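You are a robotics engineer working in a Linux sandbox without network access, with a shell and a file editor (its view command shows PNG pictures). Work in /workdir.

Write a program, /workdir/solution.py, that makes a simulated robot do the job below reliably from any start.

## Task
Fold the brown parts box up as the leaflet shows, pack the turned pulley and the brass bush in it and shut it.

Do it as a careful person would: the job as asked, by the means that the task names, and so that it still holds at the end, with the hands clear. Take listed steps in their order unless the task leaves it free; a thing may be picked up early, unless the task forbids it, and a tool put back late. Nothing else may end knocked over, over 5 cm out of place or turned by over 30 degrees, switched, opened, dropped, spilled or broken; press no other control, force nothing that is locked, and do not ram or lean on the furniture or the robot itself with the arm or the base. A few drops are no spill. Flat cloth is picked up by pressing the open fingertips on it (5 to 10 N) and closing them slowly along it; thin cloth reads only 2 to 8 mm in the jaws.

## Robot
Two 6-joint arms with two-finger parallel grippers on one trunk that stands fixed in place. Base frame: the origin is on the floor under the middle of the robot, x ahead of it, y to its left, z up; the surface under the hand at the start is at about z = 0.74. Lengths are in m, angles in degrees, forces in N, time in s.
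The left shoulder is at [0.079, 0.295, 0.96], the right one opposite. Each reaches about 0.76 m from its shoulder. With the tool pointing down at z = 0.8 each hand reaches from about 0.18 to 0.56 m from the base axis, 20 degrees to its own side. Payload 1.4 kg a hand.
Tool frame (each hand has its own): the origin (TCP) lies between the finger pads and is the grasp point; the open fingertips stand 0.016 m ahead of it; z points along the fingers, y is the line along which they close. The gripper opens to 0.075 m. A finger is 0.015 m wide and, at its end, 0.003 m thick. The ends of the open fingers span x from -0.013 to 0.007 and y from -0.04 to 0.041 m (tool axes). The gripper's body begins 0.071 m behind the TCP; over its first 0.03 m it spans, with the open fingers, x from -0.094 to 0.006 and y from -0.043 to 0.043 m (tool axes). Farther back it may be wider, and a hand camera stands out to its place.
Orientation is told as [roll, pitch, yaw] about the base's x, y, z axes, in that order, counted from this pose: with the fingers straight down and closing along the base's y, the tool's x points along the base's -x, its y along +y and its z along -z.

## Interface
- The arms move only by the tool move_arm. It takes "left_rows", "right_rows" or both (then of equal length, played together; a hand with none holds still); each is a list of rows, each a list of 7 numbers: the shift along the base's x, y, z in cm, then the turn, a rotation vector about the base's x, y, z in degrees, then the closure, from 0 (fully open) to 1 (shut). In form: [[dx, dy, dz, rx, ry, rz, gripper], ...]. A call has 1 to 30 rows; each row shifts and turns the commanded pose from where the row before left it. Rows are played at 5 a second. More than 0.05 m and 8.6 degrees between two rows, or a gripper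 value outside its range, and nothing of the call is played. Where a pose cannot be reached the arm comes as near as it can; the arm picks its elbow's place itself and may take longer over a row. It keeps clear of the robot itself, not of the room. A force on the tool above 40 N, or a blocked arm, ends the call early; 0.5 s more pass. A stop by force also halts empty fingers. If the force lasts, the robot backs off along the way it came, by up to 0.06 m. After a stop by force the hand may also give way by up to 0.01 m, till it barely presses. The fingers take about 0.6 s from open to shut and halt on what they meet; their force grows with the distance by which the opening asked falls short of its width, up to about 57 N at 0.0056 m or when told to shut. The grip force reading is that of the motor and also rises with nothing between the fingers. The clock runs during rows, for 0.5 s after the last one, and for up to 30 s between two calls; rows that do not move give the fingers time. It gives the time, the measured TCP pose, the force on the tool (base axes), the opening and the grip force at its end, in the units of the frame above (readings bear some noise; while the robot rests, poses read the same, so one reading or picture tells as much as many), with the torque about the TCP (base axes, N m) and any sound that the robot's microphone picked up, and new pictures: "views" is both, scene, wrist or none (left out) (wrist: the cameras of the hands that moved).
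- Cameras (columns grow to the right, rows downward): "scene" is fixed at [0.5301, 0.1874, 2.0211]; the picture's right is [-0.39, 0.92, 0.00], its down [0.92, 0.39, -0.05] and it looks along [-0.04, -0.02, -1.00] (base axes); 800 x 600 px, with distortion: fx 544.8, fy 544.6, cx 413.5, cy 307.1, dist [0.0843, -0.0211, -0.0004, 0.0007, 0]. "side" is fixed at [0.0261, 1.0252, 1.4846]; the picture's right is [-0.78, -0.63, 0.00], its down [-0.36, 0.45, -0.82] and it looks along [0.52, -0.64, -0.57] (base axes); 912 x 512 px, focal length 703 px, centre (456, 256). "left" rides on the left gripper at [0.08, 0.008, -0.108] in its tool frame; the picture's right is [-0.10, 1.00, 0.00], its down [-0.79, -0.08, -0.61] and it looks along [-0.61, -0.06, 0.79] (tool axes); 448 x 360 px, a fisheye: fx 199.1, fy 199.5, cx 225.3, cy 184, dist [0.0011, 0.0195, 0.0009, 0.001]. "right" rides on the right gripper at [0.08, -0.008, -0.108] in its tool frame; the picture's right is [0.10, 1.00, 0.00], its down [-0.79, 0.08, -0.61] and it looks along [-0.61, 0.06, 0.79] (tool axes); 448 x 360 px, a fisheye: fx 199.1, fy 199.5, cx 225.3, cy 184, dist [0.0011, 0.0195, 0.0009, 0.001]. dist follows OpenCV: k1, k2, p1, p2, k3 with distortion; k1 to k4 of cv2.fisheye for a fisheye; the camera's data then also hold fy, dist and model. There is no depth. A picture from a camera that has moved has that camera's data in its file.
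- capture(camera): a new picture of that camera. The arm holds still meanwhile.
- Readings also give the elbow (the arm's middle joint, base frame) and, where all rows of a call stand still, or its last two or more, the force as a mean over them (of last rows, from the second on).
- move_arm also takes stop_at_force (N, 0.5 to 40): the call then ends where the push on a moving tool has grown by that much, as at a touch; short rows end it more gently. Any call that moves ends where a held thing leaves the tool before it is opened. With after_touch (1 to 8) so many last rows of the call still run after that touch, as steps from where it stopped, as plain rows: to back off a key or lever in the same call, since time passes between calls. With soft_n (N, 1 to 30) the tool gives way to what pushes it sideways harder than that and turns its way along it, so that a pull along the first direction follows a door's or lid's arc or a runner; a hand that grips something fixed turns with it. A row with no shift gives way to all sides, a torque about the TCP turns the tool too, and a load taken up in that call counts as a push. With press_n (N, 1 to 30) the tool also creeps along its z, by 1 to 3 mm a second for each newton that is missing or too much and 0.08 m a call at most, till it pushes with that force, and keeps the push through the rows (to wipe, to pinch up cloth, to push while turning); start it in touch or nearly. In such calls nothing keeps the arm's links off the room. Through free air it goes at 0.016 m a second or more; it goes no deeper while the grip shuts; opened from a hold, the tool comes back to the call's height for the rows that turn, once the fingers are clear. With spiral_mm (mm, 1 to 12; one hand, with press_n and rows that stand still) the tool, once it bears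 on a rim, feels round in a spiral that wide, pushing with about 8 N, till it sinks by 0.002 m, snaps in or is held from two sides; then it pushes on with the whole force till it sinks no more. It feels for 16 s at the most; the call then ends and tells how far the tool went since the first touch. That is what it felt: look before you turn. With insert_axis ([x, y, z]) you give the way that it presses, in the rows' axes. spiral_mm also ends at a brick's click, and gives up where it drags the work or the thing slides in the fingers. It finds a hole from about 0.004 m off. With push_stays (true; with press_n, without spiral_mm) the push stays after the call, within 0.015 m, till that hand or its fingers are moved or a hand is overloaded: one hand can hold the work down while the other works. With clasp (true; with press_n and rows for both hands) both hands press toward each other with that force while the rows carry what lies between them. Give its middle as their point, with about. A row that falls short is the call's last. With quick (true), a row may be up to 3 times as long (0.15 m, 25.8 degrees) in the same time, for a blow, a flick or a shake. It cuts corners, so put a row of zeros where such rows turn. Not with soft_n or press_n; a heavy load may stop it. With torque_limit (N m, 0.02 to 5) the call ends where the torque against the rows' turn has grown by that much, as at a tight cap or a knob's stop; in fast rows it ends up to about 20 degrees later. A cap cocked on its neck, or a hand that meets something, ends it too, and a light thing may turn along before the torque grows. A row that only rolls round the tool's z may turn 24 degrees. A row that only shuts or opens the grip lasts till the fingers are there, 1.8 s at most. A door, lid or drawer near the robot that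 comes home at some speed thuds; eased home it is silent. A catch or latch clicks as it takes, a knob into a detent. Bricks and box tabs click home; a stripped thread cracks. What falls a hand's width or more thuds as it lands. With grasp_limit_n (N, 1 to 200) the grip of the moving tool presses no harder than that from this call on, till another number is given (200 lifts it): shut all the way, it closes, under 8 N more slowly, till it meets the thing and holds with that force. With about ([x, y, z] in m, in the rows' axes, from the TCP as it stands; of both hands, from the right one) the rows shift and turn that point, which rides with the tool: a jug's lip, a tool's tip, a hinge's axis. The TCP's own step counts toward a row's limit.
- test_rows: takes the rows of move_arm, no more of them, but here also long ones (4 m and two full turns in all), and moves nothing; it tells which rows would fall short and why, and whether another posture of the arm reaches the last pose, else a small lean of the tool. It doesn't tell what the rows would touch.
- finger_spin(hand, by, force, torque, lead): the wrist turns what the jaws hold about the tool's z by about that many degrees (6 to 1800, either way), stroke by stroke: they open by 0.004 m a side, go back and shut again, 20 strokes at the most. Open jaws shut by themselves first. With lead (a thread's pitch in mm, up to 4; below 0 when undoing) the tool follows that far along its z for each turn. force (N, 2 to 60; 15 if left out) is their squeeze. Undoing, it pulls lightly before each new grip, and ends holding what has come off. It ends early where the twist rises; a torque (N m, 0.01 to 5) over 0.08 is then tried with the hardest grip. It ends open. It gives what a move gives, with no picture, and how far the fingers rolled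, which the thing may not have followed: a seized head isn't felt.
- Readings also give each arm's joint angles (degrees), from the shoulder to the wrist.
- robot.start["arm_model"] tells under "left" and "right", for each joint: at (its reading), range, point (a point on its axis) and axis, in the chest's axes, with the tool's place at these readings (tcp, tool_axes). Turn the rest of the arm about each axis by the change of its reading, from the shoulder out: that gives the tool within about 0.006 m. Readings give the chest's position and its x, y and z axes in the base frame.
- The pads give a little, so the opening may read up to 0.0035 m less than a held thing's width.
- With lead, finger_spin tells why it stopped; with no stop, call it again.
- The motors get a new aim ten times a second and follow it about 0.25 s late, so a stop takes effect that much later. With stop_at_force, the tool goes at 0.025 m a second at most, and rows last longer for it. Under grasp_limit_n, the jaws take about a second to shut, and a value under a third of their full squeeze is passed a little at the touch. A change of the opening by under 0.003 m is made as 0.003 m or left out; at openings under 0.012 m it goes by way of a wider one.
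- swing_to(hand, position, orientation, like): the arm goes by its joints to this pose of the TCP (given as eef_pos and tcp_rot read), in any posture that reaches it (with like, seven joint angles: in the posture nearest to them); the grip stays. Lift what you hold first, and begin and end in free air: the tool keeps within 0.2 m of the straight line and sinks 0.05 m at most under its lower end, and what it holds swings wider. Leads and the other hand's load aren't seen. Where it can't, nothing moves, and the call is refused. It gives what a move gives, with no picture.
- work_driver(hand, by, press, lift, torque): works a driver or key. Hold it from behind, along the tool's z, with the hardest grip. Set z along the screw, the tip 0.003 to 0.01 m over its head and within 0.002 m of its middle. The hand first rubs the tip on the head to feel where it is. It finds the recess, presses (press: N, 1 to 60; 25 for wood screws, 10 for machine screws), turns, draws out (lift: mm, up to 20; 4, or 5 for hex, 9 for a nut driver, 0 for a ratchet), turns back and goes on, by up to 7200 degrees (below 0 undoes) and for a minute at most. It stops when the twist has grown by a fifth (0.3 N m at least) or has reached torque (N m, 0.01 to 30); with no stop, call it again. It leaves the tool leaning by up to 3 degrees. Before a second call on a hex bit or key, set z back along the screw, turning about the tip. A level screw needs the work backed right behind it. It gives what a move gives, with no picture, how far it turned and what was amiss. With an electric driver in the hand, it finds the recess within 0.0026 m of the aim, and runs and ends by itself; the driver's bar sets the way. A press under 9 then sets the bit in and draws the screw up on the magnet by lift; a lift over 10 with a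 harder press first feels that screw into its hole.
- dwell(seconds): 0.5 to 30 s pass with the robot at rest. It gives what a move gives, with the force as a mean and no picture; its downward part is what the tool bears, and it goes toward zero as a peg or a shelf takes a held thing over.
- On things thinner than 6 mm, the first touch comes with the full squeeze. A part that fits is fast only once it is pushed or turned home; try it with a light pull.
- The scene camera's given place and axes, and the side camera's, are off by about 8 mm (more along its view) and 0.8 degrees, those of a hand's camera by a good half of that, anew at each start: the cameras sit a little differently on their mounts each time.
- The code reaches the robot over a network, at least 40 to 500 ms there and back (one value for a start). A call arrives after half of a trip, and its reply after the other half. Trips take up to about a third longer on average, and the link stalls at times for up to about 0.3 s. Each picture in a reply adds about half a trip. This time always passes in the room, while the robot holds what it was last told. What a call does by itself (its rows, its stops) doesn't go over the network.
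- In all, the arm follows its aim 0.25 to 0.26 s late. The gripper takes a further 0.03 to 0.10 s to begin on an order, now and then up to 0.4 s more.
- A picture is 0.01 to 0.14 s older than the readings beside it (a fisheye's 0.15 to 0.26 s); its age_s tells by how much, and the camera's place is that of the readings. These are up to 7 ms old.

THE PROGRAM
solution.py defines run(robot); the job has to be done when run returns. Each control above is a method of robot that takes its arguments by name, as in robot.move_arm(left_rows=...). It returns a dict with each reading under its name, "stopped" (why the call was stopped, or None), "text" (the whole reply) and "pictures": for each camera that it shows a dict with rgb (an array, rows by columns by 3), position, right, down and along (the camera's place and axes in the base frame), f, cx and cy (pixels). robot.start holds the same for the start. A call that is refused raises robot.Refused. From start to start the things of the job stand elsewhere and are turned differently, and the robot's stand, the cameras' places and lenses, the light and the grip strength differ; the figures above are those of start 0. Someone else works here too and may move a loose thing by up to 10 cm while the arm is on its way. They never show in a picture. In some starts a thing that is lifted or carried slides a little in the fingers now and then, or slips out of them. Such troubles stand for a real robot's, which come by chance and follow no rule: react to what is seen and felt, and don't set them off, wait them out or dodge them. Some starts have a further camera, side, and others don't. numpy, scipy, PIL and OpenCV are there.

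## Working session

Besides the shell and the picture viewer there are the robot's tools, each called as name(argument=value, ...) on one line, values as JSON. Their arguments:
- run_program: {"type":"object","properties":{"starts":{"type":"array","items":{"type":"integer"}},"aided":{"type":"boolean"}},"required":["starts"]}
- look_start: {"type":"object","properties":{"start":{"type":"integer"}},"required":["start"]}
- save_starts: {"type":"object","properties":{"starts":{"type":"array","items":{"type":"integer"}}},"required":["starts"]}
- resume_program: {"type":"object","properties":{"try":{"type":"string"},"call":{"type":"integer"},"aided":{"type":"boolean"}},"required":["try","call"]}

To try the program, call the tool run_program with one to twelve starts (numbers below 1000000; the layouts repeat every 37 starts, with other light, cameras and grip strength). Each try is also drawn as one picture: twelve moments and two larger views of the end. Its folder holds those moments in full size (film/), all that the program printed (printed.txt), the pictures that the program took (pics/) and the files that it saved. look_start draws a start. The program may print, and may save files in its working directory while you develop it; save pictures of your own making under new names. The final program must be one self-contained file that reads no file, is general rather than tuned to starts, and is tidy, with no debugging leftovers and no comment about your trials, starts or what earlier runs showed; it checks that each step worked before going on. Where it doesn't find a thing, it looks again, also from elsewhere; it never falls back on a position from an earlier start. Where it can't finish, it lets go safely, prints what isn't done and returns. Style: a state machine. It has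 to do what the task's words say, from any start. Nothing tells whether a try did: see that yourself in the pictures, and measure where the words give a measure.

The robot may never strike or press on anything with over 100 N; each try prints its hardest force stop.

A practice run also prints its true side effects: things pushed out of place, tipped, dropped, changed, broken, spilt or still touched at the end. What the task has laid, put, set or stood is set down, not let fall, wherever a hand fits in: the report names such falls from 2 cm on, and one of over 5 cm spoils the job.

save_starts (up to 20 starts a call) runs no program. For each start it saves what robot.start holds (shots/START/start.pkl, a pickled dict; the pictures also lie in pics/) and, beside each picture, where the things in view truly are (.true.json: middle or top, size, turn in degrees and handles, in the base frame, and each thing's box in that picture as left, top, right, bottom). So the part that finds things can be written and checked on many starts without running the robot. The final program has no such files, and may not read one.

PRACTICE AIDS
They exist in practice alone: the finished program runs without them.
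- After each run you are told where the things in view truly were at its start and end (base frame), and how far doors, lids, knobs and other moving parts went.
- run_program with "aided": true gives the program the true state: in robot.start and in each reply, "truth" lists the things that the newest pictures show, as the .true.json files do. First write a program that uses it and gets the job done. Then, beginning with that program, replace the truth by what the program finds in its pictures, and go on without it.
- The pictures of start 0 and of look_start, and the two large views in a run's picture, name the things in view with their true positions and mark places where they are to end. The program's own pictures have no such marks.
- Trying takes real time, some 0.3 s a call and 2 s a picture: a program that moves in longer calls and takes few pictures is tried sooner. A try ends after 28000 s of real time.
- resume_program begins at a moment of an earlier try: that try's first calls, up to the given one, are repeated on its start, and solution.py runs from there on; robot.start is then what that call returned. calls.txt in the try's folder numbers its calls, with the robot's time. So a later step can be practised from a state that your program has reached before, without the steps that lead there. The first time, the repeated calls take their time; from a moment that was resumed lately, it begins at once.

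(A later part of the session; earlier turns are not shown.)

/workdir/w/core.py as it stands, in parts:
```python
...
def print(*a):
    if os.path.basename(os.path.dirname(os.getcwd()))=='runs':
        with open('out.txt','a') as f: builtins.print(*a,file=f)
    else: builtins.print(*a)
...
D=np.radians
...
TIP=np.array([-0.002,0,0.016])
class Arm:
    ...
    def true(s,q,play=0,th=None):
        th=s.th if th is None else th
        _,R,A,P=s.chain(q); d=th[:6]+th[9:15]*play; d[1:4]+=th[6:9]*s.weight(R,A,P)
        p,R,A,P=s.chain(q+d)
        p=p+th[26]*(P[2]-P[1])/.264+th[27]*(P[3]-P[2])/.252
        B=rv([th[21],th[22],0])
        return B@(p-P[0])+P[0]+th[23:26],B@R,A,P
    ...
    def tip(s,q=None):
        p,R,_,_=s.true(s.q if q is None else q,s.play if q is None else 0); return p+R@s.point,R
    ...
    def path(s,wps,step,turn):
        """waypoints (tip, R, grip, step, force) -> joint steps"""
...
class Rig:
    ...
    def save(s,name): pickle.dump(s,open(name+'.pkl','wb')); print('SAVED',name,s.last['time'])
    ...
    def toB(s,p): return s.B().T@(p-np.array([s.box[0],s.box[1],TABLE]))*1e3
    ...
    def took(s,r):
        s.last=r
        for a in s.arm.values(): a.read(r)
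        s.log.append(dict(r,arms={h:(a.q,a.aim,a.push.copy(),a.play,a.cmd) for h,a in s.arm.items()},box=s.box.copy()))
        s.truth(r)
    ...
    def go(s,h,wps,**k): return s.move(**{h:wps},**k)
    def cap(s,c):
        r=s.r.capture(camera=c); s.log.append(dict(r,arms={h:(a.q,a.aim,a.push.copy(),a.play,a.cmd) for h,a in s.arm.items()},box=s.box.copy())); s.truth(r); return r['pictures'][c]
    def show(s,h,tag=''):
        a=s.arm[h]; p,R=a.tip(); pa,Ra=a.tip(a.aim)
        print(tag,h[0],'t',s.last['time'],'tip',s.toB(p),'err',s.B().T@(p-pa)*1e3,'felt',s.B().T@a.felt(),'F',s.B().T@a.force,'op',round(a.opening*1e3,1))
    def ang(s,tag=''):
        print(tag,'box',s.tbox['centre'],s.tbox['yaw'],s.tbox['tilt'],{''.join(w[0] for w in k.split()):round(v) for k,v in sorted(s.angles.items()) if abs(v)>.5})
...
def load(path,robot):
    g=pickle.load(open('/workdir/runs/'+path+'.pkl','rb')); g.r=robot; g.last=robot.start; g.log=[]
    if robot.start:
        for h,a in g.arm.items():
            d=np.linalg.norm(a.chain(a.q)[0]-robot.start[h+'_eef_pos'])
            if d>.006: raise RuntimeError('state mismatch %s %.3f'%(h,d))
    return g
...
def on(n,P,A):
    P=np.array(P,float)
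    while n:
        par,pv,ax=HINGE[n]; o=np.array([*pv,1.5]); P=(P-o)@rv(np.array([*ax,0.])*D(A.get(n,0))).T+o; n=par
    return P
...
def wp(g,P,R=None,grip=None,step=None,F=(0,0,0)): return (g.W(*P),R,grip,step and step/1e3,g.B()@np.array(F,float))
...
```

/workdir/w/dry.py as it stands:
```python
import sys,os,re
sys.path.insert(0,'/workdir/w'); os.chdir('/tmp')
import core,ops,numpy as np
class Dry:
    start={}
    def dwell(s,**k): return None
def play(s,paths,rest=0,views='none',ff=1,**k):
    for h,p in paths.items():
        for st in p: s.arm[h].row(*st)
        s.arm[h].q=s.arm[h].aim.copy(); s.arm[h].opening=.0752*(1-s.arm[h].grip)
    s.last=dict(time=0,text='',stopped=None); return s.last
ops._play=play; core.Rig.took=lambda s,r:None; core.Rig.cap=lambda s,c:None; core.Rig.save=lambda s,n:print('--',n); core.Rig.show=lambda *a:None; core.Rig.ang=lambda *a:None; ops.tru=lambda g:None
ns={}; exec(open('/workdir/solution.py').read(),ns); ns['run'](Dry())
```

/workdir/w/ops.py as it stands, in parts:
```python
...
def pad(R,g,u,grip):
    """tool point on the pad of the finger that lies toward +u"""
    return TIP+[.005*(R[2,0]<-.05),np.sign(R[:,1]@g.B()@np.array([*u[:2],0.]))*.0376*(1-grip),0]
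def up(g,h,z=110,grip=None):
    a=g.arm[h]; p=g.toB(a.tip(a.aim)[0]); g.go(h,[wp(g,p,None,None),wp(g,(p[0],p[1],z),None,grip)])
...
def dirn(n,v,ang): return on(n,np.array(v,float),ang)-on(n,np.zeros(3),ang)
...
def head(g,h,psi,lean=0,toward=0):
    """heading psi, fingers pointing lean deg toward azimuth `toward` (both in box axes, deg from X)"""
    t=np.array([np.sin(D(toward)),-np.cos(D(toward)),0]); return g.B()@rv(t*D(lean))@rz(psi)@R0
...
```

```bash
cd /workdir; cat runs/053_start10/solution.py; cat runs/053_start10/out.txt | sed -e "s/'//g" -e 's/: /:/g' -e 's/  */ /g' | cut -c1-220; echo; cat runs/051_start10/solution.py;  cat runs/051_start10/out.txt | sed -e "s/'//g" -e 's/: /:/g' -e 's/  */ /g' | cut -c1-220 | head -30; python -c "
import json;d=json.load(open('shots/10/pics/000_scene.true.json'));print(json.dumps(d)[:3000])"
```

```text
import sys,os
sys.path.insert(0,'/workdir/w')
from ops import *
def run(robot):
    g=load('051_start10/half',robot); h='left'; o='right'; a=g.arm[h]; u=np.array([0,1.,0]); lean=38
    R=orient(g,h,u,lean,g.W(0,100,0)); Ro=head(g,o,0,38,90)
    def at(b,l,F,s=92):
        ang=dict(bw=b,l=l); d=dirn('l',u,ang); return wp(g,on('l',(0,119.6+s,-2),ang),R,1,14,dirn('l',Z,ang)*F)
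    g.go(o,[wp(g,(0,-57,61),Ro,1),wp(g,(0,-62,66),Ro,1),wp(g,(0,-160,70),Ro,1)]); tru(g)
    g.go(h,[at(90,l,1.5) for l in (58,60)],rest=1); g.ang(); tru(g)
    def fl(l,lf,F,gap=0): ang=dict(bw=89,l=l,lf=lf); return wp(g,on('lf',(0,232.5+32,-1.5-gap),ang),Ro,1,14,dirn('lf',Z,ang)*F)
    g.go(o,[wp(g,(0,-130,140),Ro,1),fl(55,55,0,20),fl(55,55,0),fl(55,68,1)],rest=1); g.show(o); g.ang()
    p=g.toB(a.tip(a.aim)[0]); g.go(h,[wp(g,p+(0,15,25),R,1)]); g.ang('left off')
    R=head(g,h,0,17,-90); g.go(h,[wp(g,(0,100,125),R,1),wp(g,(0,85,6),R,1,20),wp(g,(0,66,3),R,1,8),wp(g,(0,66,0),R,1,5),wp(g,(0,66,0),R,1,5,(0,0,-15))],rest=1); g.show(h); g.ang(); g.save('stop')
    for part in ([(55,75,2),(55,85,3)],[(55,95,3.5),(55,105,4),(55,114,4)],[(59,114,4),(63,113,4)],[(67,111,4),(72,107,4)]):
        g.go(o,[fl(*x) for x in part],rest=1); g.show(o,str(part[-1])); g.ang()
    g.go(o,[fl(72,100,1),fl(71,92,0,8),wp(g,(0,-80,115),Ro,1)]); g.ang('out'); g.save('tucked')
    g.go(h,[wp(g,(0,67,2),R,1),wp(g,(0,130,60),R,1)])
    def top(l,F,gap=0): return wp(g,on('l',(0,119.6+95,-1.5-gap),dict(bw=90,l=l)),Ro,1,8,(0,0,-F))
    g.go(o,[top(70,0,20),top(72,0),top(80,2),top(90,4),top(90,9)],rest=2); g.show(o); g.ang()
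    g.took(g.r.dwell(seconds=8)); g.ang(); up(g,o,130); g.ang(); g.took(g.r.dwell(seconds=20)); g.ang(); g.save('shut')
    g.go(h,[wp(g,(-30,60,170),head(g,h,0,0),0)],rest=3); g.cap('left')
 box moved [ 1. -6. 0.]
 box [0.355, -0.076, 0.741] -2.0 0 {bw:90, fw:90, iw:98, lbe:90, lfe:90, llw:91, ls:89, l:54, lf:55, rbe:90, rfe:90, rlw:99, rs:90, wt:82}
 box moved [ 1. -7. -1.]
 r t 983.2 tip [ -3.1 -59.8 109.8] err [-3.1 -2.3 -1.8] felt [-0.1 0.7 -0.9] F [-0.9 -1.6 1.8] op 0.0
 box [0.356, -0.076, 0.741] -1.0 0 {bw:90, fw:90, iw:98, lbe:90, lfe:90, llw:91, ls:89, l:55, lf:65, rbe:90, rfe:90, rlw:99, rs:90, wt:82}
left off box [0.356, -0.076, 0.741] -1.0 0 {bw:90, fw:90, iw:98, lbe:90, lfe:90, llw:91, ls:89, l:55, lf:67, rbe:90, rfe:90, rlw:99, rs:90, wt:82}
 l t 988.6 tip [-4.2 70.1 -1.6] err [-4.2 4.1 -1.6] felt [ 0.1 -0.4 -14.2] F [-0.8 2.2 16.2] op 0.0
 box [0.356, -0.076, 0.741] -1.0 0 {bw:90, fw:90, iw:98, lbe:90, lfe:90, llw:91, ls:89, l:55, lf:67, rbe:90, rfe:90, rlw:99, rs:90, wt:82}
SAVED stop 988.6
(55, 85, 3) r t 989.9 tip [ -2.5 -51.3 104. ] err [-2.5 0.8 0.2] felt [ 0.4 0.9 -0.3] F [ 0.2 -2. 1.6] op 0.0
 box [0.356, -0.072, 0.741] -1.0 0 {bw:90, fw:90, iw:98, lbe:90, lfe:90, llw:91, ls:89, l:56, lf:77, rbe:90, rfe:90, rlw:99, rs:90, wt:82}
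(55, 114, 4) r t 991.3 tip [ -3.2 -35.3 97.9] err [-3.2 3.1 2.6] felt [0.5 1.8 0.7] F [-0.1 -2.4 2.4] op 0.0
 box [0.355, -0.072, 0.741] -2.0 0 {bw:89, fw:90, iw:98, lbe:90, lfe:90, llw:91, ls:89, l:50, lf:108, rbe:90, rfe:90, rlw:99, rs:90, wt:82}
(63, 113, 4) r t 992.6 tip [ -0.7 -33.7 85.3] err [-0.7 9.3 4.3] felt [-0.2 -0.5 2.2] F [0.4 0. 1.7] op 0.0
 box [0.345, -0.12, 0.741] -8.0 0 {bw:53, fw:90, iw:98, lbe:87, lfe:90, llw:91, ls:89, l:31, lf:59, rbe:87, rfe:90, rlw:99, rs:90, wt:82}
(72, 107, 4) r t 993.9 tip [ -1.8 -36.4 70.7] err [-1.8 12. 6.2] felt [ 0.3 -0.4 1.4] F [1.2 0.8 0.8] op 0.0
 box [0.345, -0.12, 0.741] -8.0 0 {bw:53, fw:90, iw:98, lbe:87, lfe:90, llw:91, ls:89, l:31, lf:59, rbe:87, rfe:90, rlw:99, rs:90, wt:82}
out box [0.345, -0.12, 0.741] -8.0 0 {bw:53, fw:90, iw:98, lbe:87, lfe:90, llw:91, ls:89, l:31, lf:59, rbe:87, rfe:90, rlw:99, rs:90, wt:82}
SAVED tucked 995.5
 r t 1002.3 tip [ -8.8 -49.3 38.7] err [ -8.8 -15.8 -23.9] felt [ 0. -1.1 -0.3] F [-0.6 0.9 0.5] op 0.0
 box [0.345, -0.12, 0.741] -8.0 0 {bw:48, fw:90, iw:98, lbe:86, lfe:90, llw:91, ls:89, l:30, lf:59, rbe:87, rfe:90, rlw:99, rs:90, wt:82}
 box [0.345, -0.12, 0.741] -8.0 0 {bw:48, fw:90, iw:98, lbe:86, lfe:90, llw:91, ls:89, l:30, lf:59, rbe:87, rfe:90, rlw:99, rs:90, wt:82}
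 box [0.345, -0.12, 0.741] -8.0 0 {bw:48, fw:90, iw:98, lbe:86, lfe:90, llw:91, ls:89, l:30, lf:59, rbe:87, rfe:90, rlw:99, rs:90, wt:82}
 box [0.345, -0.12, 0.741] -8.0 0 {bw:48, fw:90, iw:98, lbe:86, lfe:90, llw:91, ls:89, l:30, lf:59, rbe:87, rfe:90, rlw:99, rs:90, wt:82}
SAVED shut 1033.5

import sys,os
sys.path.insert(0,'/workdir/w')
from ops import *
def run(robot):
    g=load('049_start10/lifted',robot); h='left'; o='right'; a=g.arm[h]; tru(g); u=np.array([0,1.,0]); lean=38
    up(g,h,150); R=orient(g,h,u,lean,g.W(0,100,0)); a.point=TIP; g.go(h,turn_to(g,h,(0,270,140),R,1)+[wp(g,(0,245,42),R,1,15)])
    f=u*np.sin(D(lean))+Z*np.cos(D(lean))
    def at(b,l,F,s=92):
        ang=dict(bw=b,l=l); E=on('l',(0,232.5,0),ang); d=dirn('l',u,ang); P=E-(112.9-s)*(f if b+l<90-lean else d); P[2]=max(P[2],2)
        return wp(g,P-dirn('l',Z,ang)*2,R,1,14,dirn('l',Z,ang)*F-d*np.interp(b,[30,70],[2,0]))
    for part in ([(b,0,.7) for b in (18,18,30,40,50,60,70,80,88)],[(88,l,1.5) for l in (10,20,30,40)],[(89,48,1.5),(89,55,1.5)]):
        g.go(h,[at(*x) for x in part],rest=1); g.show(h,str(part[-1])); g.ang()
    g.save('half')
    Ro=head(g,o,0,38,90)
    def fl(l,lf,F,gap=0): ang=dict(bw=89,l=l,lf=lf); return wp(g,on('lf',(0,232.5+32,-gap),ang),Ro,1,14,dirn('lf',Z,ang)*F)
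    g.go(o,[wp(g,(0,-57,61),Ro,1),wp(g,(0,-110,85),Ro,1),wp(g,(0,-105,135),Ro,1),fl(55,55,0,12),fl(55,55,0)]); tru(g); g.ang()
    for part in ([(55,65,1),(55,75,2),(55,85,3)],[(55,95,3.5),(55,105,4),(55,114,4)],[(59,114,4),(63,113,4)],[(67,111,4),(71,107,4)]):
        g.move(**{o:[fl(*x) for x in part],h:[at(89,x[0],1.5) for x in part]},rest=1); g.show(o,str(part[-1])); g.ang()
    g.move(**{o:[fl(71,100,1),fl(71,95,0,15),wp(g,(0,-150,120),Ro,1)],h:[at(89,71,1.5)]}); g.ang('out')
    g.go(h,[at(90,80,3),at(90,90,5),at(90,90,9)],rest=2); g.show(h); g.ang()
    g.took(g.r.dwell(seconds=8)); g.ang(); up(g,h,130); g.ang(); g.took(g.r.dwell(seconds=20)); g.ang(); g.save('shut')
    g.go(h,[wp(g,(-60,40,170),head(g,h,0,0),0)],rest=3); g.cap('left')
 box moved [0. 3. 1.]
(88, 0, 0.7) l t 972.2 tip [ 0.2 72.3 150.5] err [ 0.2 2.1 -0.9] felt [-0. -1. 0.3] F [-1.7 1.9 -1.1] op 0.0
 box [0.353, -0.063, 0.742] -1.0 0 {bw:81, fw:90, iw:98, lbe:89, lfe:90, llw:91, ls:89, l:8, lf:55, rbe:85, rfe:90, rlw:99, rs:90, wt:82}
(88, 40, 1.5) l t 974.7 tip [ -2.6 14.2 133.2] err [-2.6 4.6 -1. ] felt [ 0.1 -1.8 -0.9] F [-1.8 2.8 1.3] op 0.0
 box [0.353, -0.063, 0.742] -1.0 0 {bw:90, fw:90, iw:98, lbe:90, lfe:90, llw:91, ls:89, l:32, lf:55, rbe:85, rfe:90, rlw:99, rs:90, wt:82}
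(89, 55, 1.5) l t 976.2 tip [ -2.8 -5.4 115.4] err [-2.7 4.5 -1.1] felt [ 0.1 -1.3 -1.1] F [-2.4 2.4 1.3] op 0.0
 box [0.353, -0.063, 0.742] -1.0 0 {bw:90, fw:90, iw:98, lbe:90, lfe:90, llw:91, ls:89, l:50, lf:55, rbe:85, rfe:90, rlw:99, rs:90, wt:82}
SAVED half 976.2
 box moved [ 1. -6. 0.]
 box [0.354, -0.069, 0.741] -1.0 0 {bw:90, fw:90, iw:98, lbe:90, lfe:90, llw:91, ls:89, l:48, lf:69, rbe:90, rfe:90, rlw:99, rs:90, wt:82}
(55, 85, 3) r t 980.7 tip [ -2.6 -51.8 101.6] err [-2.6 -0.8 -1.2] felt [ 0.3 1.5 -0.6] F [-0.9 -1.8 2.4] op 0.0
 box [0.355, -0.063, 0.741] -1.0 0 {bw:90, fw:90, iw:98, lbe:90, lfe:90, llw:91, ls:89, l:55, lf:78, rbe:90, rfe:90, rlw:99, rs:90, wt:82}
(55, 114, 4) r t 982.2 tip [ -2.8 -38.7 93.9] err [-2.8 -1.8 -1.1] felt [ 0.3 3.8 -0.2] F [-0.1 -4.5 1.5] op 0.0
 box [0.355, -0.06, 0.741] -2.0 0 {bw:90, fw:90, iw:98, lbe:90, lfe:90, llw:91, ls:89, l:56, lf:98, rbe:90, rfe:90, rlw:99, rs:90, wt:82}
(63, 113, 4) r t 983.5 tip [ -1.8 -39. 81.6] err [-1.8 2.5 0.7] felt [0.4 2.2 1.8] F [-0.7 -2.1 1.3] op 0.0
 box [0.357, -0.054, 0.741] -2.0 0 {bw:90, fw:90, iw:98, lbe:90, lfe:90, llw:91, ls:89, l:63, lf:92, rbe:90, rfe:90, rlw:99, rs:90, wt:82}
(71, 107, 4) r t 984.8 tip [ -2.6 -38.4 79.1] err [-2.6 8.4 12.8] felt [ 0.6 3.4 -3. ] F [-0.3 -4.7 5.4] op 0.0
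 box [0.357, -0.053, 0.742] -2.0 0 {bw:90, fw:90, iw:98, lbe:90, lfe:90, llw:91, ls:89, l:64, lf:91, rbe:90, rfe:90, rlw:99, rs:90, wt:82}
out box [0.357, -0.056, 0.742] -2.0 0 {bw:90, fw:90, iw:98, lbe:90, lfe:90, llw:91, ls:89, l:71, lf:56, rbe:90, rfe:90, rlw:99, rs:90, wt:82}
 l t 988.9 tip [ -1.2 -23.5 63.9] err [-1.2 7. 0.8] felt [ 0. -1.2 -8.7] F [-0.1 3. 11.9] op 0.0
 box [0.357, -0.056, 0.741] -2.0 0 {bw:90, fw:90, iw:98, lbe:90, lfe:90, llw:91, ls:89, l:87, lf:11, rbe:90, rfe:90, rlw:99, rs:90, wt:82}
 box [0.357, -0.056, 0.741] -2.0 0 {bw:90, fw:90, iw:98, lbe:90, lfe:90, llw:91, ls:89, l:87, lf:10, rbe:90, rfe:90, rlw:99, rs:90, wt:82}
 box [0.359, -0.075, 0.742] 0.0 0 {bw:83, fw:90, iw:98, lbe:89, lfe:90, llw:91, ls:89, l:59, lf:26, rbe:90, rfe:90, rlw:99, rs:90, wt:82}
 box [0.359, -0.074, 0.741] 0.0 0 {bw:82, fw:90, iw:98, lbe:89, lfe:90, llw:91, ls:89, l:58, lf:27, rbe:90, rfe:90, rlw:99, rs:90, wt:82}
SAVED shut 1020.1
{"time_s": 0.0, "things": [{"name": "brown parts box", "centre": [0.341, 0.069, 0.741], "size": [0.183, 0.123, 0.003], "yaw": -101.0, "tilt": 0, "foot_top_z": [0.74, 0.743], "box": [318, 334, 445, 451]}, {"name": "turned pulley", "centre": [0.417, -0.137, 0.748], "size": [0.056, 0.056, 0.017], "yaw": 157.0, "tilt": 0, "foot_top_z": [0.74, 0.757], "box": [490, 390, 521, 423]}, {"name": "brown parts box inside", "top": [0.343, 0.068, 0.743], "size": [0.156, 0.086], "yaw": -101.0}, {"name": "brass bush", "centre": [0.46, -0.23, 0.749], "size": [0.048, 0.048, 0.018], "yaw": 157.0, "tilt": 0, "foot_top_z": [0.74, 0.758]}, {"name": "brown parts box right back ear", "centre": [0.405, -0.066, 0.741], "handles": [[0.428, -0.066, 0.741]], "moves": "turns", "axis": [-0.18, -0.98, 0.0], "pivot": [0.376, -0.061, 0.741], "now": 0.0, "shut_open": [90.0,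 0.0], "box": [445, 373, 485, 417]}, {"name": "brown parts box right side", "centre": [0.319, -0.05, 0.741], "moves": "turns", "axis": [-0.98, 0.18, 0.0], "pivot": [0.325, -0.021, 0.741], "now": -0.0, "shut_open": [90.0, 0.0], "box": [400, 397, 469, 470]}, {"name": "brown parts box front wall", "centre": [0.252, 0.085, 0.741], "moves": "turns", "axis": [0.18, 0.98, 0.0], "pivot": [0.281, 0.08, 0.741], "now": -0.0, "shut_open": [90.0, 0.0], "box": [294, 385, 399, 478]}, {"name": "brown parts box left side", "centre": [0.364, 0.187, 0.741], "moves": "turns", "axis": [0.98, -0.18, 0.0], "pivot": [0.358, 0.159, 0.741], "now": -0.0, "shut_open": [90.0, 0.0], "box": [300, 323, 363, 383]}, {"name": "brown parts box wall top", "centre": [0.22, 0.091, 0.741], "moves": "turns", "axis": [0.18, 0.98, 0.0], "pivot": [0.224, 0.091, 0.741], "now": -0.0, "shut_open": [90.0, 0.0], "box": [294, 410, 375, 479]}, {"name": "brown parts box left front ear", "centre": [0.277, 0.203, 0.741], "handles": [[0.253, 0.196, 0.741]], "moves": "turns", "axis": [0.18, 0.98, 0.0], "pivot": [0.307, 0.199, 0.741], "now": -0.0, "shut_open": [90.0, 0.0], "box": [277, 367, 318, 408]}, {"name": "brown parts box right lid wing", "centre": [0.498, -0.07, 0.741], "handles": [[0.508, -0.094, 0.741]], "moves": "turns", "axis": [-0.98, 0.18, 0.0], "pivot": [0.499, -0.049, 0.741], "now": 0.0, "shut_open": [90.0, 0.0], "box": [465, 327, 511, 370]}, {"name": "brown parts box right front ear", "centre": [0.233, -0.034, 0.741], "handles": [[0.212, -0.025, 0.741]], "moves": "turns", "axis": [0.18, 0.98, 0.0], "pivot": [0.262, -0.04, 0.741], "now": -0.0, "shut_open": [90.0, 0.0], "box": [379, 450, 426, 493]}, {"name": "brown parts box back wall", "centre": [0.431, 0.052, 0.741], "moves": "turns", "axis": [-0.18, -0.98, 0.0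], "pivot": [0.402, 0.057, 0.741], "now": -0.0, "shut_open": [90.0, 0.0], "box": [364, 318, 464, 395]}, {"name": "brown parts box inner wall", "centre": [0.189, 0.097, 0.741], "handles": [[0.169, 0.101, 0.741]], "moves": "turns", "axis": [0.18, 0.98, 0.0], "pivot": [0.217, 0.092, 0.741], "now": -0.0, "shut_open": [90.0, 0.0], "box": [274, 413, 373
```

View /workdir/runs/054_start10/film.png

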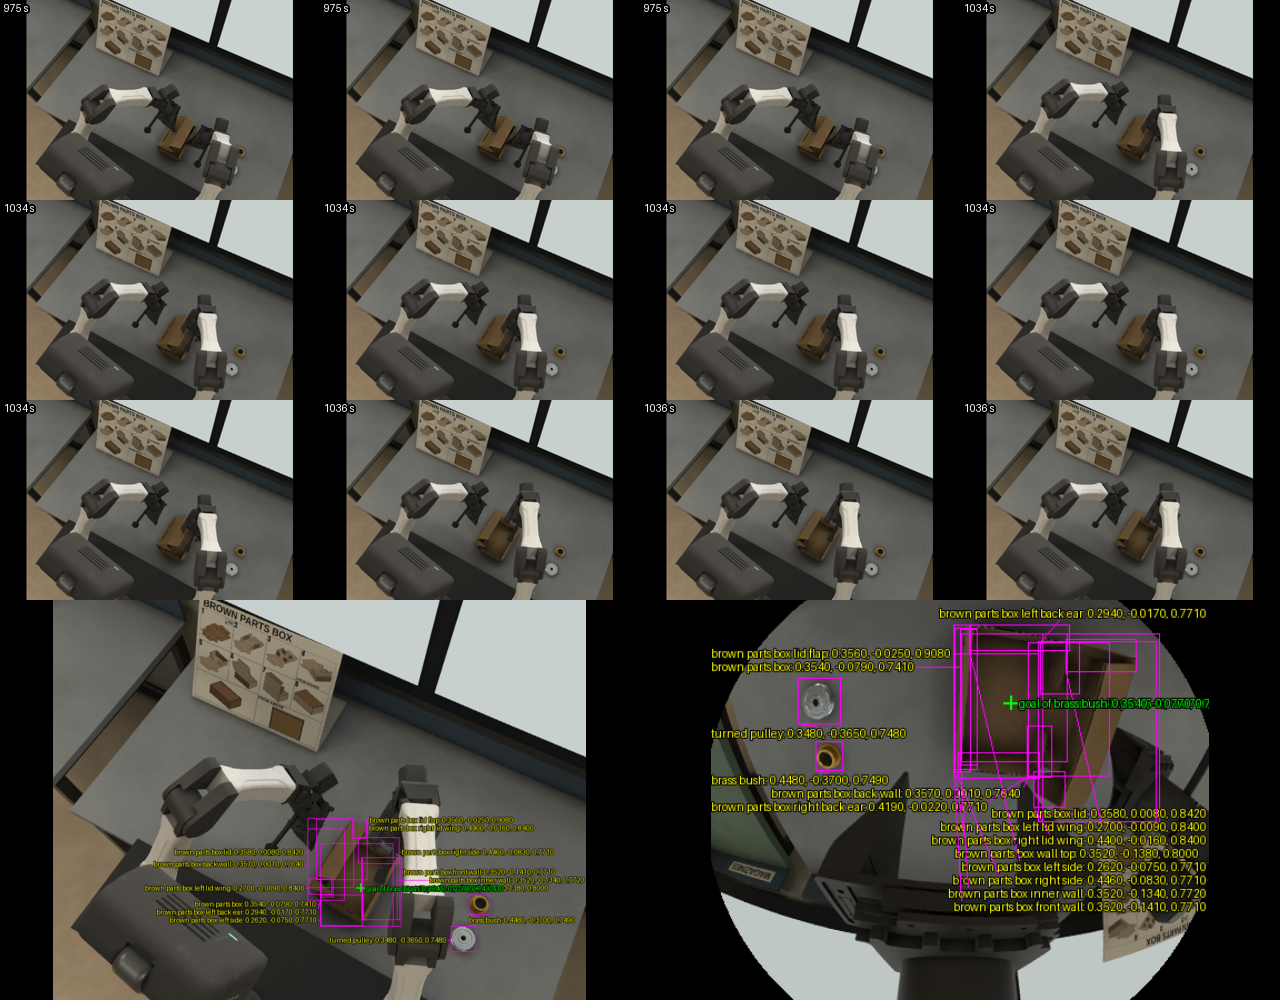

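```bash
cd /workdir; cat > solution.py <<'EOF'
import sys,os
sys.path.insert(0,'/workdir/w')
from ops import *
def run(robot):
    g=load('054_start10/stop',robot); h='left'; o='right'; a=g.arm[o]; w=58; gr=1-w/75.2; r=32
    a.point=pad(head(g,o,0,38,90),g,(0,-1),gr); a.point[0]=TIP[0]; g.show(o,'start'); fix=np.zeros(3); back=np.array([0,2.,0])
    def front(l,lf): return on('lf',(0,232.5+r,0),dict(bw=89,l=l,lf=lf))+back
    def force(l,lf):
        T=np.interp(lf,[55,70,95,120],[0,60,110,135]); Fn=T/r; Ft=(70-Fn*(r+113*np.cos(D(lf))))/(113*np.sin(D(lf))); ang=dict(bw=89,l=l,lf=lf)
        return dirn('lf',Z,ang)*Fn+dirn('lf',(0,1,0),ang)*Ft
    def at(l,lf,lean): return wp(g,front(l,lf)+fix,head(g,o,0,lean,90),gr,8,force(l,lf))
    for part in ([(54,70,36),(53,80,32),(52,90,28),(52,100,25)],[(53,110,24),(55,120,24)],[(59,119,24),(63,117,24)],[(66,115,24),(69,112,24)]):
        g.go(o,[at(*x) for x in part],rest=1); e=front(*part[-1][:2])-g.toB(a.tip()[0]); fix+=np.clip(e*[0,.6,.6],-4,4); print(part[-1],'e',e,'fix',fix); g.ang()
    g.save('in'); a.point=TIP
    def rear(l,s=35): return on('l',(0,232.5-s,0),dict(bw=89,l=l))+back
    def jaws(Pf,lean,w,F=(0,0,0)): return wp(g,Pf+np.array([0,np.cos(D(lean)),np.sin(D(lean))])*w/2,head(g,o,0,lean,90),1-w/75.2,14,F)
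    def press(l,lean,w,F): return jaws(rear(l)-np.array([0,np.cos(D(lean)),np.sin(D(lean))])*w,lean,w,(0,0,-F))
    Pf,Pr=front(69,108),rear(69); c=Pr-Pf; g.go(o,[jaws(Pf,np.degrees(np.arctan2(c[2],c[1])),np.linalg.norm(c),(0,2,-1))],rest=1); g.show(o); g.ang('both')
    g.go(o,[press(69,20,45,2),press(70,12,55,2),press(72,8,62,2)],rest=1); g.show(o); g.ang('open'); g.save('tucked')
    g.go(o,[press(78,8,62,3),press(84,4,62,4),press(90,0,62,5),press(90,0,62,10)],rest=2); g.show(o); g.ang()
    R=head(g,h,0,20,-90); g.go(h,[wp(g,(0,66,2),R,1),wp(g,(0,130,60),R,1)])
    g.took(g.r.dwell(seconds=8)); g.ang(); up(g,o,150); g.ang(); g.took(g.r.dwell(seconds=20)); g.ang(); g.save('shut')
    g.go(o,[wp(g,(30,-60,200),head(g,o,0,0),0)],rest=3); g.cap('right')
EOF
python w/dry.py
```

```text
(52, 100, 25) e [-0.6  0.7 -0.5] fix [ 0.   0.4 -0.3]
(55, 120, 24) e [-0.6  0.3 -0.2] fix [ 0.   0.6 -0.5]
(63, 117, 24) e [-0.6  0.1 -0.1] fix [ 0.   0.6 -0.5]
(69, 112, 24) e [-0.6  0.  -0. ] fix [ 0.   0.6 -0.5]
-- in
-- tucked
-- shut
```

resume_program(try="054_start10", call=385, aided=true)

```text
start 10: the program ran to its end; ended at 1036 s after 13 calls; force stops 0; side effects: none; picture: runs/055_start10/film.png
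truly, at the start (base frame, m): brown parts box middle [0.341, 0.069, 0.741], turned -101.0 degrees; turned pulley middle [0.417, -0.137, 0.748], turned 157.0 degrees; brown parts box inside top [0.343, 0.068, 0.743], turned -101.0 degrees; brass bush middle [0.46, -0.23, 0.749], turned 157.0 degrees; brown parts box right back ear middle [0.405, -0.066, 0.741], turned to 0.0 degrees (shut 90.0, open 0.0); brown parts box right side middle [0.319, -0.05, 0.741], turned to -0.0 degrees (shut 90.0, open 0.0); brown parts box front wall middle [0.252, 0.085, 0.741], turned to -0.0 degrees (shut 90.0, open 0.0); brown parts box left side middle [0.364, 0.187, 0.741], turned to -0.0 degrees (shut 90.0, open 0.0); brown parts box wall top middle [0.22, 0.091, 0.741], turned to -0.0 degrees (shut 90.0, open 0.0); brown parts box left front ear middle [0.277, 0.203, 0.741], turned to -0.0 degrees (shut 90.0, open 0.0); brown parts box right lid wing middle [0.498, -0.07, 0.741], turned to 0.0 degrees (shut 90.0, open 0.0); brown parts box right front ear middle [0.233, -0.034, 0.741], turned to -0.0 degrees (shut 90.0, open 0.0); brown parts box back wall middle [0.431, 0.052, 0.741], turned to -0.0 degrees (shut 90.0, open 0.0); brown parts box inner wall middle [0.189, 0.097, 0.741], turned to -0.0 degrees (shut 90.0, open 0.0); brown parts box left back ear middle [0.45, 0.171, 0.741], turned to 0.0 degrees (shut 90.0, open 0.0); brown parts box lid middle [0.515, 0.036, 0.741], turned to -0.0 degrees (shut 90.0, open 0.0)
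truly, at the end (base frame, m): brown parts box middle [0.355, -0.096, 0.741], turned -3.0 degrees; turned pulley middle [0.348, -0.365, 0.748], turned 149.0 degrees; brown parts box inside top [0.355, -0.095, 0.743], turned -3.0 degrees; brass bush middle [0.448, -0.37, 0.749], turned 133.0 degrees; brown parts box lid middle [0.359, -0.01, 0.842], turned to 51.4 degrees (shut 90.0, open 0.0); brown parts box back wall middle [0.359, -0.017, 0.764], turned to 50.9 degrees (shut 90.0, open 0.0); brown parts box lid flap middle [0.357, -0.045, 0.905], turned to 57.3 degrees (shut 90.0, open 0.0); brown parts box left back ear middle [0.295, -0.033, 0.771], turned to 86.5 degrees (shut 90.0, open 0.0); brown parts box left lid wing middle [0.271, -0.027, 0.84], turned to 90.8 degrees (shut 90.0, open 0.0); brown parts box right back ear middle [0.42, -0.04, 0.771], turned to 87.0 degrees (shut 90.0, open 0.0); brown parts box right lid wing middle [0.441, -0.035, 0.84], turned to 99.2 degrees (shut 90.0, open 0.0); brown parts box wall top middle [0.351, -0.155, 0.8], turned to 81.6 degrees (shut 90.0, open 0.0); brown parts box inner wall middle [0.352, -0.151, 0.772], turned to 97.6 degrees (shut 90.0, open 0.0); brown parts box left side middle [0.263, -0.092, 0.771], turned to 89.1 degrees (shut 90.0, open 0.0); brown parts box front wall middle [0.351, -0.158, 0.771], turned to 89.6 degrees (shut 90.0, open 0.0); brown parts box right side middle [0.446, -0.101, 0.771], turned to 89.7 degrees (shut 90.0, open 0.0)
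truly, parts that move: brown parts box right back ear turns from 90 (shut) to 0 (open) degrees: 0 at the start, 0 to 90 on the way, 87 at the end; brown parts box right side turns from 90 (shut) to 0 (open) degrees: -0 at the start, -0 to 89.7 on the way, 89.7 at the end; brown parts box front wall turns from 90 (shut) to 0 (open) degrees: -0 at the start, -0 to 90.3 on the way, 89.6 at the end; brown parts box left side turns from 90 (shut) to 0 (open) degrees: -0 at the start, -0 to 89.1 on the way, 89.1 at the end; brown parts box wall top turns from 90 (shut) to 0 (open) degrees: -0 at the start, -0 to 81.6 on the way, 81.6 at the end; brown parts box left front ear turns from 90 (shut) to 0 (open) degrees: -0 at the start, -0 to -0 on the way, -0 at the end; brown parts box right lid wing turns from 90 (shut) to 0 (open) degrees: 0 at the start, 0 to 99.3 on the way, 99.2 at the end; brown parts box right front ear turns from 90 (shut) to 0 (open) degrees: -0 at the start, -0 to -0 on the way, -0 at the end
```

```bash
cd /workdir; w/oo | cut -c1-160 | grep -v '\^\^' | sed 's/lbe:[89]., //; s/rbe:[89]., //'
```

```text
== runs/055_start10
start r t 989.4 tip [ -2.6 -59.9 107.3] err [-2.6 -3.2 -3. ] felt [0. 0.2 0. ] op 58.0
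(52, 100, 25) e [ 2.7 -4.9 -2.1] fix [ 0. -2.9 -1.3]
 [0.355, -0.073] -2.0 0 {bw:89, llw:91, l:50, lf:104, rlw:99, }
(55, 120, 24) e [ 3.5 -1.2 -0.1] fix [ 0. -3.6 -1.3]
 [0.355, -0.073] -2.0 0 {bw:89, llw:91, l:54, lf:118, rlw:99, }
(63, 117, 24) e [ 4. -5. -1.8] fix [ 0. -6.6 -2.4]
 [0.355, -0.073] -2.0 0 {bw:89, llw:91, l:59, lf:119, rlw:99, }
(69, 112, 24) e [ 1.7 -5.3 -1.9] fix [ 0. -9.8 -3.6]
 [0.354, -0.073] -2.0 0 {bw:89, llw:91, l:59, lf:116, rlw:99, }
SAVED in 995.0
 r t 996.3 tip [ -1.4 -16.3 82.9] err [-1.4 9.2 2.8] felt [ 0.2 -1. 0.6] op 43.1
both [0.355, -0.079] -3.0 0 {bw:90, llw:91, l:59, lf:128, rlw:99, }
 r t 998.2 tip [ 2.3 -20.8 95.1] err [ 2.3 18.5 13.1] felt [ 0.3 -2.3 -7.4] op 62.2
open [0.356, -0.079] -3.0 0 {bw:89, llw:91, l:50, lf:104, rlw:99, }
SAVED tucked 998.2
 r t 1000.3 tip [ 3.2 -40.9 64.2] err [3.2 3.4 1.7] felt [ -0.2 -0.5 -11.6] op 61.3
 [0.357, -0.082] -3.0 0 {bw:90, llw:91, l:85, lf:35, rlw:99, }
 [0.357, -0.082] -3.0 0 {bw:90, llw:91, l:86, lf:26, rlw:99, }
 [0.355, -0.097] -3.0 0 {bw:71, llw:91, l:54, lf:52, rlw:99, }
 [0.355, -0.097] -3.0 0 {bw:68, llw:91, l:54, lf:52, rlw:99, }
SAVED shut 1033.9
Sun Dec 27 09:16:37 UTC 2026
in:call 389 995.0 s move_arm
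tucked:call 391 998.2 s move_arm
shut:call 396 1033.9 s dwell
```

```bash
cd /workdir; cat > solution.py <<'EOF'
import sys,os
sys.path.insert(0,'/workdir/w')
from ops import *
def run(robot):
    g=load('054_start10/stop',robot); h='left'; o='right'; a=g.arm[o]; r=30; fix=np.zeros(3); back=np.array([0,2.,0]); a.point=TIP
    def front(l,lf): return on('lf',(0,232.5+r,0),dict(bw=89,l=l,lf=lf))+back
    def rear(l,s=35): return on('l',(0,232.5-s,0),dict(bw=89,l=l))+back
    def force(l,lf,two):
        T=np.interp(lf,[55,70,95,120],[0,55,95,105]); Fn=T/r; M=70-Fn*(r+113*np.cos(D(lf))); ang=dict(bw=89,l=l,lf=lf)
        return dirn('lf',Z,ang)*Fn+(dirn('l',Z,ang)*M/78 if two else dirn('lf',(0,1,0),ang)*M/(113*np.sin(D(lf))))
    def jaws(Pf,lean,w,F=(0,0,0)): return wp(g,fix+Pf+np.array([0,np.cos(D(lean)),np.sin(D(lean))])*w/2,head(g,o,0,lean,90),1-w/75.2,8,F)
    def one(l,lf,lean,w): return jaws(front(l,lf),lean,w,force(l,lf,0))
    def both(l,lf):
        Pf=front(l,lf); c=rear(l)-Pf; return jaws(Pf,np.degrees(np.arctan2(c[2],c[1])),np.linalg.norm(c),force(l,lf,1))
    for part in ([one(54,70,36,58),one(53,80,32,54),one(52,90,28,50),one(52,100,25,46),one(53,110,24,42)],[both(55,116)],[both(59,116),both(63,116)],[both(66,115),both(70,112)]):
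        g.go(o,part,rest=1); e=g.toB(part[-1][0])-fix-g.toB(a.tip()[0]); fix+=np.clip(e*[0,.5,.5],-3,3); print('e',e,'fix',fix,a.opening); g.ang()
    g.save('in'); fix*=0
    def press(l,lean,w,F): return jaws(rear(l)-np.array([0,np.cos(D(lean)),np.sin(D(lean))])*w,lean,w,(0,0,-F))
    g.go(o,[press(70,20,45,2),press(71,12,55,2),press(72,8,62,2)],rest=1); g.show(o); g.ang('open'); g.save('tucked')
    g.go(o,[press(78,8,62,3),press(84,4,62,4),press(90,0,62,5),press(90,0,62,10)],rest=2); g.show(o); g.ang()
    R=head(g,h,0,20,-90); g.go(h,[wp(g,(0,66,2),R,1),wp(g,(0,130,60),R,1)])
    g.took(g.r.dwell(seconds=8)); g.ang(); up(g,o,150); g.ang(); g.took(g.r.dwell(seconds=20)); g.ang(); g.save('shut')
    g.go(o,[wp(g,(30,-60,200),head(g,o,0,0),0)],rest=3); g.cap('right')
EOF
python w/dry.py
```

```text
e [-0.6  0.7 -0.6] fix [ 0.   0.4 -0.3] 0.041999999999999996
e [-0.6  0.3 -0.3] fix [ 0.   0.5 -0.4] 0.03723114423344823
e [-0.6  0.2 -0.2] fix [ 0.   0.6 -0.5] 0.03723114423344823
e [-0.6  0.1 -0.1] fix [ 0.   0.7 -0.6] 0.03905525233739349
-- in
-- tucked
-- shut
```

resume_program(try="054_start10", call=385, aided=true)

```text
start 10: the program ran to its end; ended at 1036 s after 12 calls; force stops 0; side effects: none; picture: runs/056_start10/film.png
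truly, at the start (base frame, m): brown parts box middle [0.341, 0.069, 0.741], turned -101.0 degrees; turned pulley middle [0.417, -0.137, 0.748], turned 157.0 degrees; brown parts box inside top [0.343, 0.068, 0.743], turned -101.0 degrees; brass bush middle [0.46, -0.23, 0.749], turned 157.0 degrees; brown parts box right back ear middle [0.405, -0.066, 0.741], turned to 0.0 degrees (shut 90.0, open 0.0); brown parts box right side middle [0.319, -0.05, 0.741], turned to -0.0 degrees (shut 90.0, open 0.0); brown parts box front wall middle [0.252, 0.085, 0.741], turned to -0.0 degrees (shut 90.0, open 0.0); brown parts box left side middle [0.364, 0.187, 0.741], turned to -0.0 degrees (shut 90.0, open 0.0); brown parts box wall top middle [0.22, 0.091, 0.741], turned to -0.0 degrees (shut 90.0, open 0.0); brown parts box left front ear middle [0.277, 0.203, 0.741], turned to -0.0 degrees (shut 90.0, open 0.0); brown parts box right lid wing middle [0.498, -0.07, 0.741], turned to 0.0 degrees (shut 90.0, open 0.0); brown parts box right front ear middle [0.233, -0.034, 0.741], turned to -0.0 degrees (shut 90.0, open 0.0); brown parts box back wall middle [0.431, 0.052, 0.741], turned to -0.0 degrees (shut 90.0, open 0.0); brown parts box inner wall middle [0.189, 0.097, 0.741], turned to -0.0 degrees (shut 90.0, open 0.0); brown parts box left back ear middle [0.45, 0.171, 0.741], turned to 0.0 degrees (shut 90.0, open 0.0); brown parts box lid middle [0.515, 0.036, 0.741], turned to -0.0 degrees (shut 90.0, open 0.0)
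truly, at the end (base frame, m): brown parts box middle [0.354, -0.083, 0.741], turned -3.0 degrees; turned pulley middle [0.348, -0.365, 0.748], turned 149.0 degrees; brown parts box inside top [0.354, -0.081, 0.743], turned -3.0 degrees; brass bush middle [0.448, -0.37, 0.749], turned 133.0 degrees; brown parts box lid middle [0.358, 0.004, 0.842], turned to 51.6 degrees (shut 90.0, open 0.0); brown parts box back wall middle [0.358, -0.003, 0.764], turned to 50.6 degrees (shut 90.0, open 0.0); brown parts box left back ear middle [0.294, -0.02, 0.771], turned to 86.5 degrees (shut 90.0, open 0.0); brown parts box left lid wing middle [0.271, -0.013, 0.84], turned to 90.8 degrees (shut 90.0, open 0.0); brown parts box lid flap middle [0.356, -0.03, 0.908], turned to 50.6 degrees (shut 90.0, open 0.0); brown parts box right back ear middle [0.419, -0.026, 0.771], turned to 87.0 degrees (shut 90.0, open 0.0); brown parts box right lid wing middle [0.441, -0.021, 0.84], turned to 99.2 degrees (shut 90.0, open 0.0); brown parts box wall top middle [0.351, -0.141, 0.8], turned to 81.6 degrees (shut 90.0, open 0.0); brown parts box left side middle [0.262, -0.078, 0.771], turned to 89.1 degrees (shut 90.0, open 0.0); brown parts box right side middle [0.445, -0.087, 0.771], turned to 89.7 degrees (shut 90.0, open 0.0); brown parts box inner wall middle [0.351, -0.137, 0.772], turned to 97.6 degrees (shut 90.0, open 0.0); brown parts box front wall middle [0.351, -0.144, 0.771], turned to 89.6 degrees (shut 90.0, open 0.0)
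truly, parts that move: brown parts box right back ear turns from 90 (shut) to 0 (open) degrees: 0 at the start, 0 to 87 on the way, 87 at the end; brown parts box right side turns from 90 (shut) to 0 (open) degrees: -0 at the start, -0 to 89.7 on the way, 89.7 at the end; brown parts box front wall turns from 90 (shut) to 0 (open) degrees: -0 at the start, -0 to 89.6 on the way, 89.6 at the end; brown parts box left side turns from 90 (shut) to 0 (open) degrees: -0 at the start, -0 to 89.1 on the way, 89.1 at the end; brown parts box wall top turns from 90 (shut) to 0 (open) degrees: -0 at the start, -0 to 81.6 on the way, 81.6 at the end; brown parts box left front ear turns from 90 (shut) to 0 (open) degrees: -0 at the start, -0 to -0 on the way, -0 at the end; brown parts box right lid wing turns from 90 (shut) to 0 (open) degrees: 0 at the start, 0 to 99.2 on the way, 99.2 at the end; brown parts box right front ear turns from 90 (shut) to 0 (open) degrees: -0 at the start, -0 to -0 on the way, -0 at the end
```

```bash
cd /workdir; w/oo | cut -c1-160 | grep -v '\^\^' | sed 's/lbe:[89]., //; s/rbe:[89]., //'
```

```text
== runs/056_start10
e [ 2.9 -1.8 -0.5] fix [ 0. -0.9 -0.3] 0.0417
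 [0.354, -0.073] -2.0 0 {bw:89, llw:91, l:51, lf:109, rlw:99, }
e [ 2.1 -2.7 -5. ] fix [ 0. -2.3 -2.8] 0.037
 [0.354, -0.073] -2.0 0 {bw:89, llw:91, l:52, lf:115, rlw:99, }
e [4. 0.5 1.6] fix [ 0. -2. -2.] 0.037
 [0.354, -0.073] -2.0 0 {bw:89, llw:91, l:62, lf:114, rlw:99, }
e [ 3.9 -0.5 0.2] fix [ 0. -2.2 -1.9] 0.0386
 [0.354, -0.073] -3.0 0 {bw:88, llw:91, l:70, lf:112, rlw:99, }
SAVED in 995.7
 r t 998.0 tip [ 1. -37.4 82.4] err [1. 1.9 0.4] felt [ 0.1 -0.5 -1. ] op 61.6
open [0.355, -0.076] -3.0 0 {bw:90, llw:91, l:69, lf:68, rlw:99, }
SAVED tucked 998.0
 r t 1000.3 tip [ 0.9 -42.9 64.9] err [0.9 1.5 2.4] felt [ -0.1 -0.2 -11.8] op 61.3
 [0.354, -0.076] -3.0 0 {bw:90, llw:91, l:86, lf:32, rlw:99, }
 [0.354, -0.076] -3.0 0 {bw:90, llw:91, l:87, lf:21, rlw:99, }
 [0.355, -0.082] -3.0 0 {bw:73, llw:91, l:54, lf:44, rlw:99, }
 [0.354, -0.083] -3.0 0 {bw:71, llw:91, l:54, lf:46, rlw:99, }
SAVED shut 1033.6
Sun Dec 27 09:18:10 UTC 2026
in:call 389 995.7 s move_arm
tucked:call 390 998.0 s move_arm
shut:call 395 1033.6 s dwell
```

```bash
cd /workdir; cat > solution.py <<'EOF'
import sys,os
sys.path.insert(0,'/workdir/w')
from ops import *
def run(robot):
    g=load('056_start10/in',robot); h='left'; o='right'; a=g.arm[o]; r=30; fix=np.array([0,-2.2,-1.9]); back=np.array([0,2.,0]); a.point=TIP
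    def front(l,lf): return on('lf',(0,232.5+r,0),dict(bw=89,l=l,lf=lf))+back
    def rear(l,s=35): return on('l',(0,232.5-s,0),dict(bw=89,l=l))+back
    def force(l,lf,two):
        T=np.interp(lf,[55,70,95,120],[0,55,95,105]); Fn=T/r; M=70-Fn*(r+113*np.cos(D(lf))); ang=dict(bw=89,l=l,lf=lf)
        return dirn('lf',Z,ang)*Fn+(dirn('l',Z,ang)*M/78 if two else dirn('lf',(0,1,0),ang)*M/(113*np.sin(D(lf))))
    def jaws(Pf,lean,w,F=(0,0,0)): return wp(g,fix+Pf+np.array([0,np.cos(D(lean)),np.sin(D(lean))])*w/2,head(g,o,0,lean,90),1-w/75.2,8,F)
    def both(l,lf):
        Pf=front(l,lf); c=rear(l)-Pf; return jaws(Pf,np.degrees(np.arctan2(c[2],c[1])),np.linalg.norm(c),force(l,lf,1))
    def press(l,lean,w,F): return jaws(rear(l)-np.array([0,np.cos(D(lean)),np.sin(D(lean))])*w,lean,w,F)
    g.cap('right'); g.ang()
    for x in (both(72,108),press(73,28,41,(0,2,-2)),press(75,22,43,(0,1,-3)),press(77,16,46,(0,0,-3)),press(79,10,52,(0,0,-3))):
        g.go(o,[x],rest=1); g.show(o); g.ang()
    g.cap('right'); g.save('tucked')
    g.go(o,[press(84,4,52,(0,0,-4)),press(90,0,52,(0,0,-5)),press(90,0,52,(0,0,-10))],rest=2); g.show(o); g.ang()
    R=head(g,h,0,20,-90); g.go(h,[wp(g,(0,66,2),R,1),wp(g,(0,130,60),R,1)])
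    g.took(g.r.dwell(seconds=8)); g.ang(); up(g,o,150); g.ang(); g.took(g.r.dwell(seconds=20)); g.ang(); g.save('shut')
    g.go(o,[wp(g,(30,-60,200),head(g,o,0,0),0)],rest=3); g.cap('right')
EOF
python w/dry.py
```

```text
-- tucked
-- shut
```

resume_program(try="056_start10", call=389, aided=true)

```text
start 10: the program ran to its end; ended at 1040 s after 14 calls; force stops 0; side effects: none; picture: runs/057_start10/film.png
truly, at the start (base frame, m): brown parts box middle [0.341, 0.069, 0.741], turned -101.0 degrees; turned pulley middle [0.417, -0.137, 0.748], turned 157.0 degrees; brown parts box inside top [0.343, 0.068, 0.743], turned -101.0 degrees; brass bush middle [0.46, -0.23, 0.749], turned 157.0 degrees; brown parts box right back ear middle [0.405, -0.066, 0.741], turned to 0.0 degrees (shut 90.0, open 0.0); brown parts box right side middle [0.319, -0.05, 0.741], turned to -0.0 degrees (shut 90.0, open 0.0); brown parts box front wall middle [0.252, 0.085, 0.741], turned to -0.0 degrees (shut 90.0, open 0.0); brown parts box left side middle [0.364, 0.187, 0.741], turned to -0.0 degrees (shut 90.0, open 0.0); brown parts box wall top middle [0.22, 0.091, 0.741], turned to -0.0 degrees (shut 90.0, open 0.0); brown parts box left front ear middle [0.277, 0.203, 0.741], turned to -0.0 degrees (shut 90.0, open 0.0); brown parts box right lid wing middle [0.498, -0.07, 0.741], turned to 0.0 degrees (shut 90.0, open 0.0); brown parts box right front ear middle [0.233, -0.034, 0.741], turned to -0.0 degrees (shut 90.0, open 0.0); brown parts box back wall middle [0.431, 0.052, 0.741], turned to -0.0 degrees (shut 90.0, open 0.0); brown parts box inner wall middle [0.189, 0.097, 0.741], turned to -0.0 degrees (shut 90.0, open 0.0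); brown parts box left back ear middle [0.45, 0.171, 0.741], turned to 0.0 degrees (shut 90.0, open 0.0); brown parts box lid middle [0.515, 0.036, 0.741], turned to -0.0 degrees (shut 90.0, open 0.0)
truly, at the end (base frame, m): turned pulley middle [0.348, -0.365, 0.748], turned 149.0 degrees; brown parts box inside top [0.356, -0.074, 0.743], turned -3.0 degrees; brass bush middle [0.448, -0.37, 0.749], turned 133.0 degrees; brown parts box back wall middle [0.359, -0.013, 0.771], turned to 88.0 degrees (shut 90.0, open 0.0); brown parts box lid middle [0.356, -0.069, 0.796], turned to 95.3 degrees (shut 90.0, open 0.0); brown parts box wall top middle [0.352, -0.134, 0.8], turned to 81.6 degrees (shut 90.0, open 0.0); brown parts box left lid wing middle [0.27, -0.065, 0.775], turned to 90.8 degrees (shut 90.0, open 0.0); brown parts box left side middle [0.264, -0.07, 0.771], turned to 89.9 degrees (shut 90.0, open 0.0); brown parts box right side middle [0.447, -0.081, 0.771], turned to 89.8 degrees (shut 90.0, open 0.0); brown parts box inner wall middle [0.353, -0.13, 0.772], turned to 97.6 degrees (shut 90.0, open 0.0); brown parts box front wall middle [0.352, -0.137, 0.771], turned to 89.6 degrees (shut 90.0, open 0.0); brown parts box lid flap middle [0.353, -0.126, 0.768], turned to 84.5 degrees (shut 90.0, open 0.0)
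truly, parts that move: brown parts box right back ear turns from 90 (shut) to 0 (open) degrees: 0 at the start, 0 to 0 on the way, 0 at the end; brown parts box right side turns from 90 (shut) to 0 (open) degrees: -0 at the start, -0 to 89.8 on the way, 89.8 at the end; brown parts box front wall turns from 90 (shut) to 0 (open) degrees: -0 at the start, -0 to 89.6 on the way, 89.6 at the end; brown parts box left side turns from 90 (shut) to 0 (open) degrees: -0 at the start, -0 to 89.9 on the way, 89.9 at the end; brown parts box wall top turns from 90 (shut) to 0 (open) degrees: -0 at the start, -0 to 81.6 on the way, 81.6 at the end; brown parts box left front ear turns from 90 (shut) to 0 (open) degrees: -0 at the start, -0 to 89.6 on the way, 89.6 at the end; brown parts box right lid wing turns from 90 (shut) to 0 (open) degrees: 0 at the start, 0 to 0 on the way, 0 at the end; brown parts box right front ear turns from 90 (shut) to 0 (open) degrees: -0 at the start, -0 to -0 on the way, -0 at the end
```

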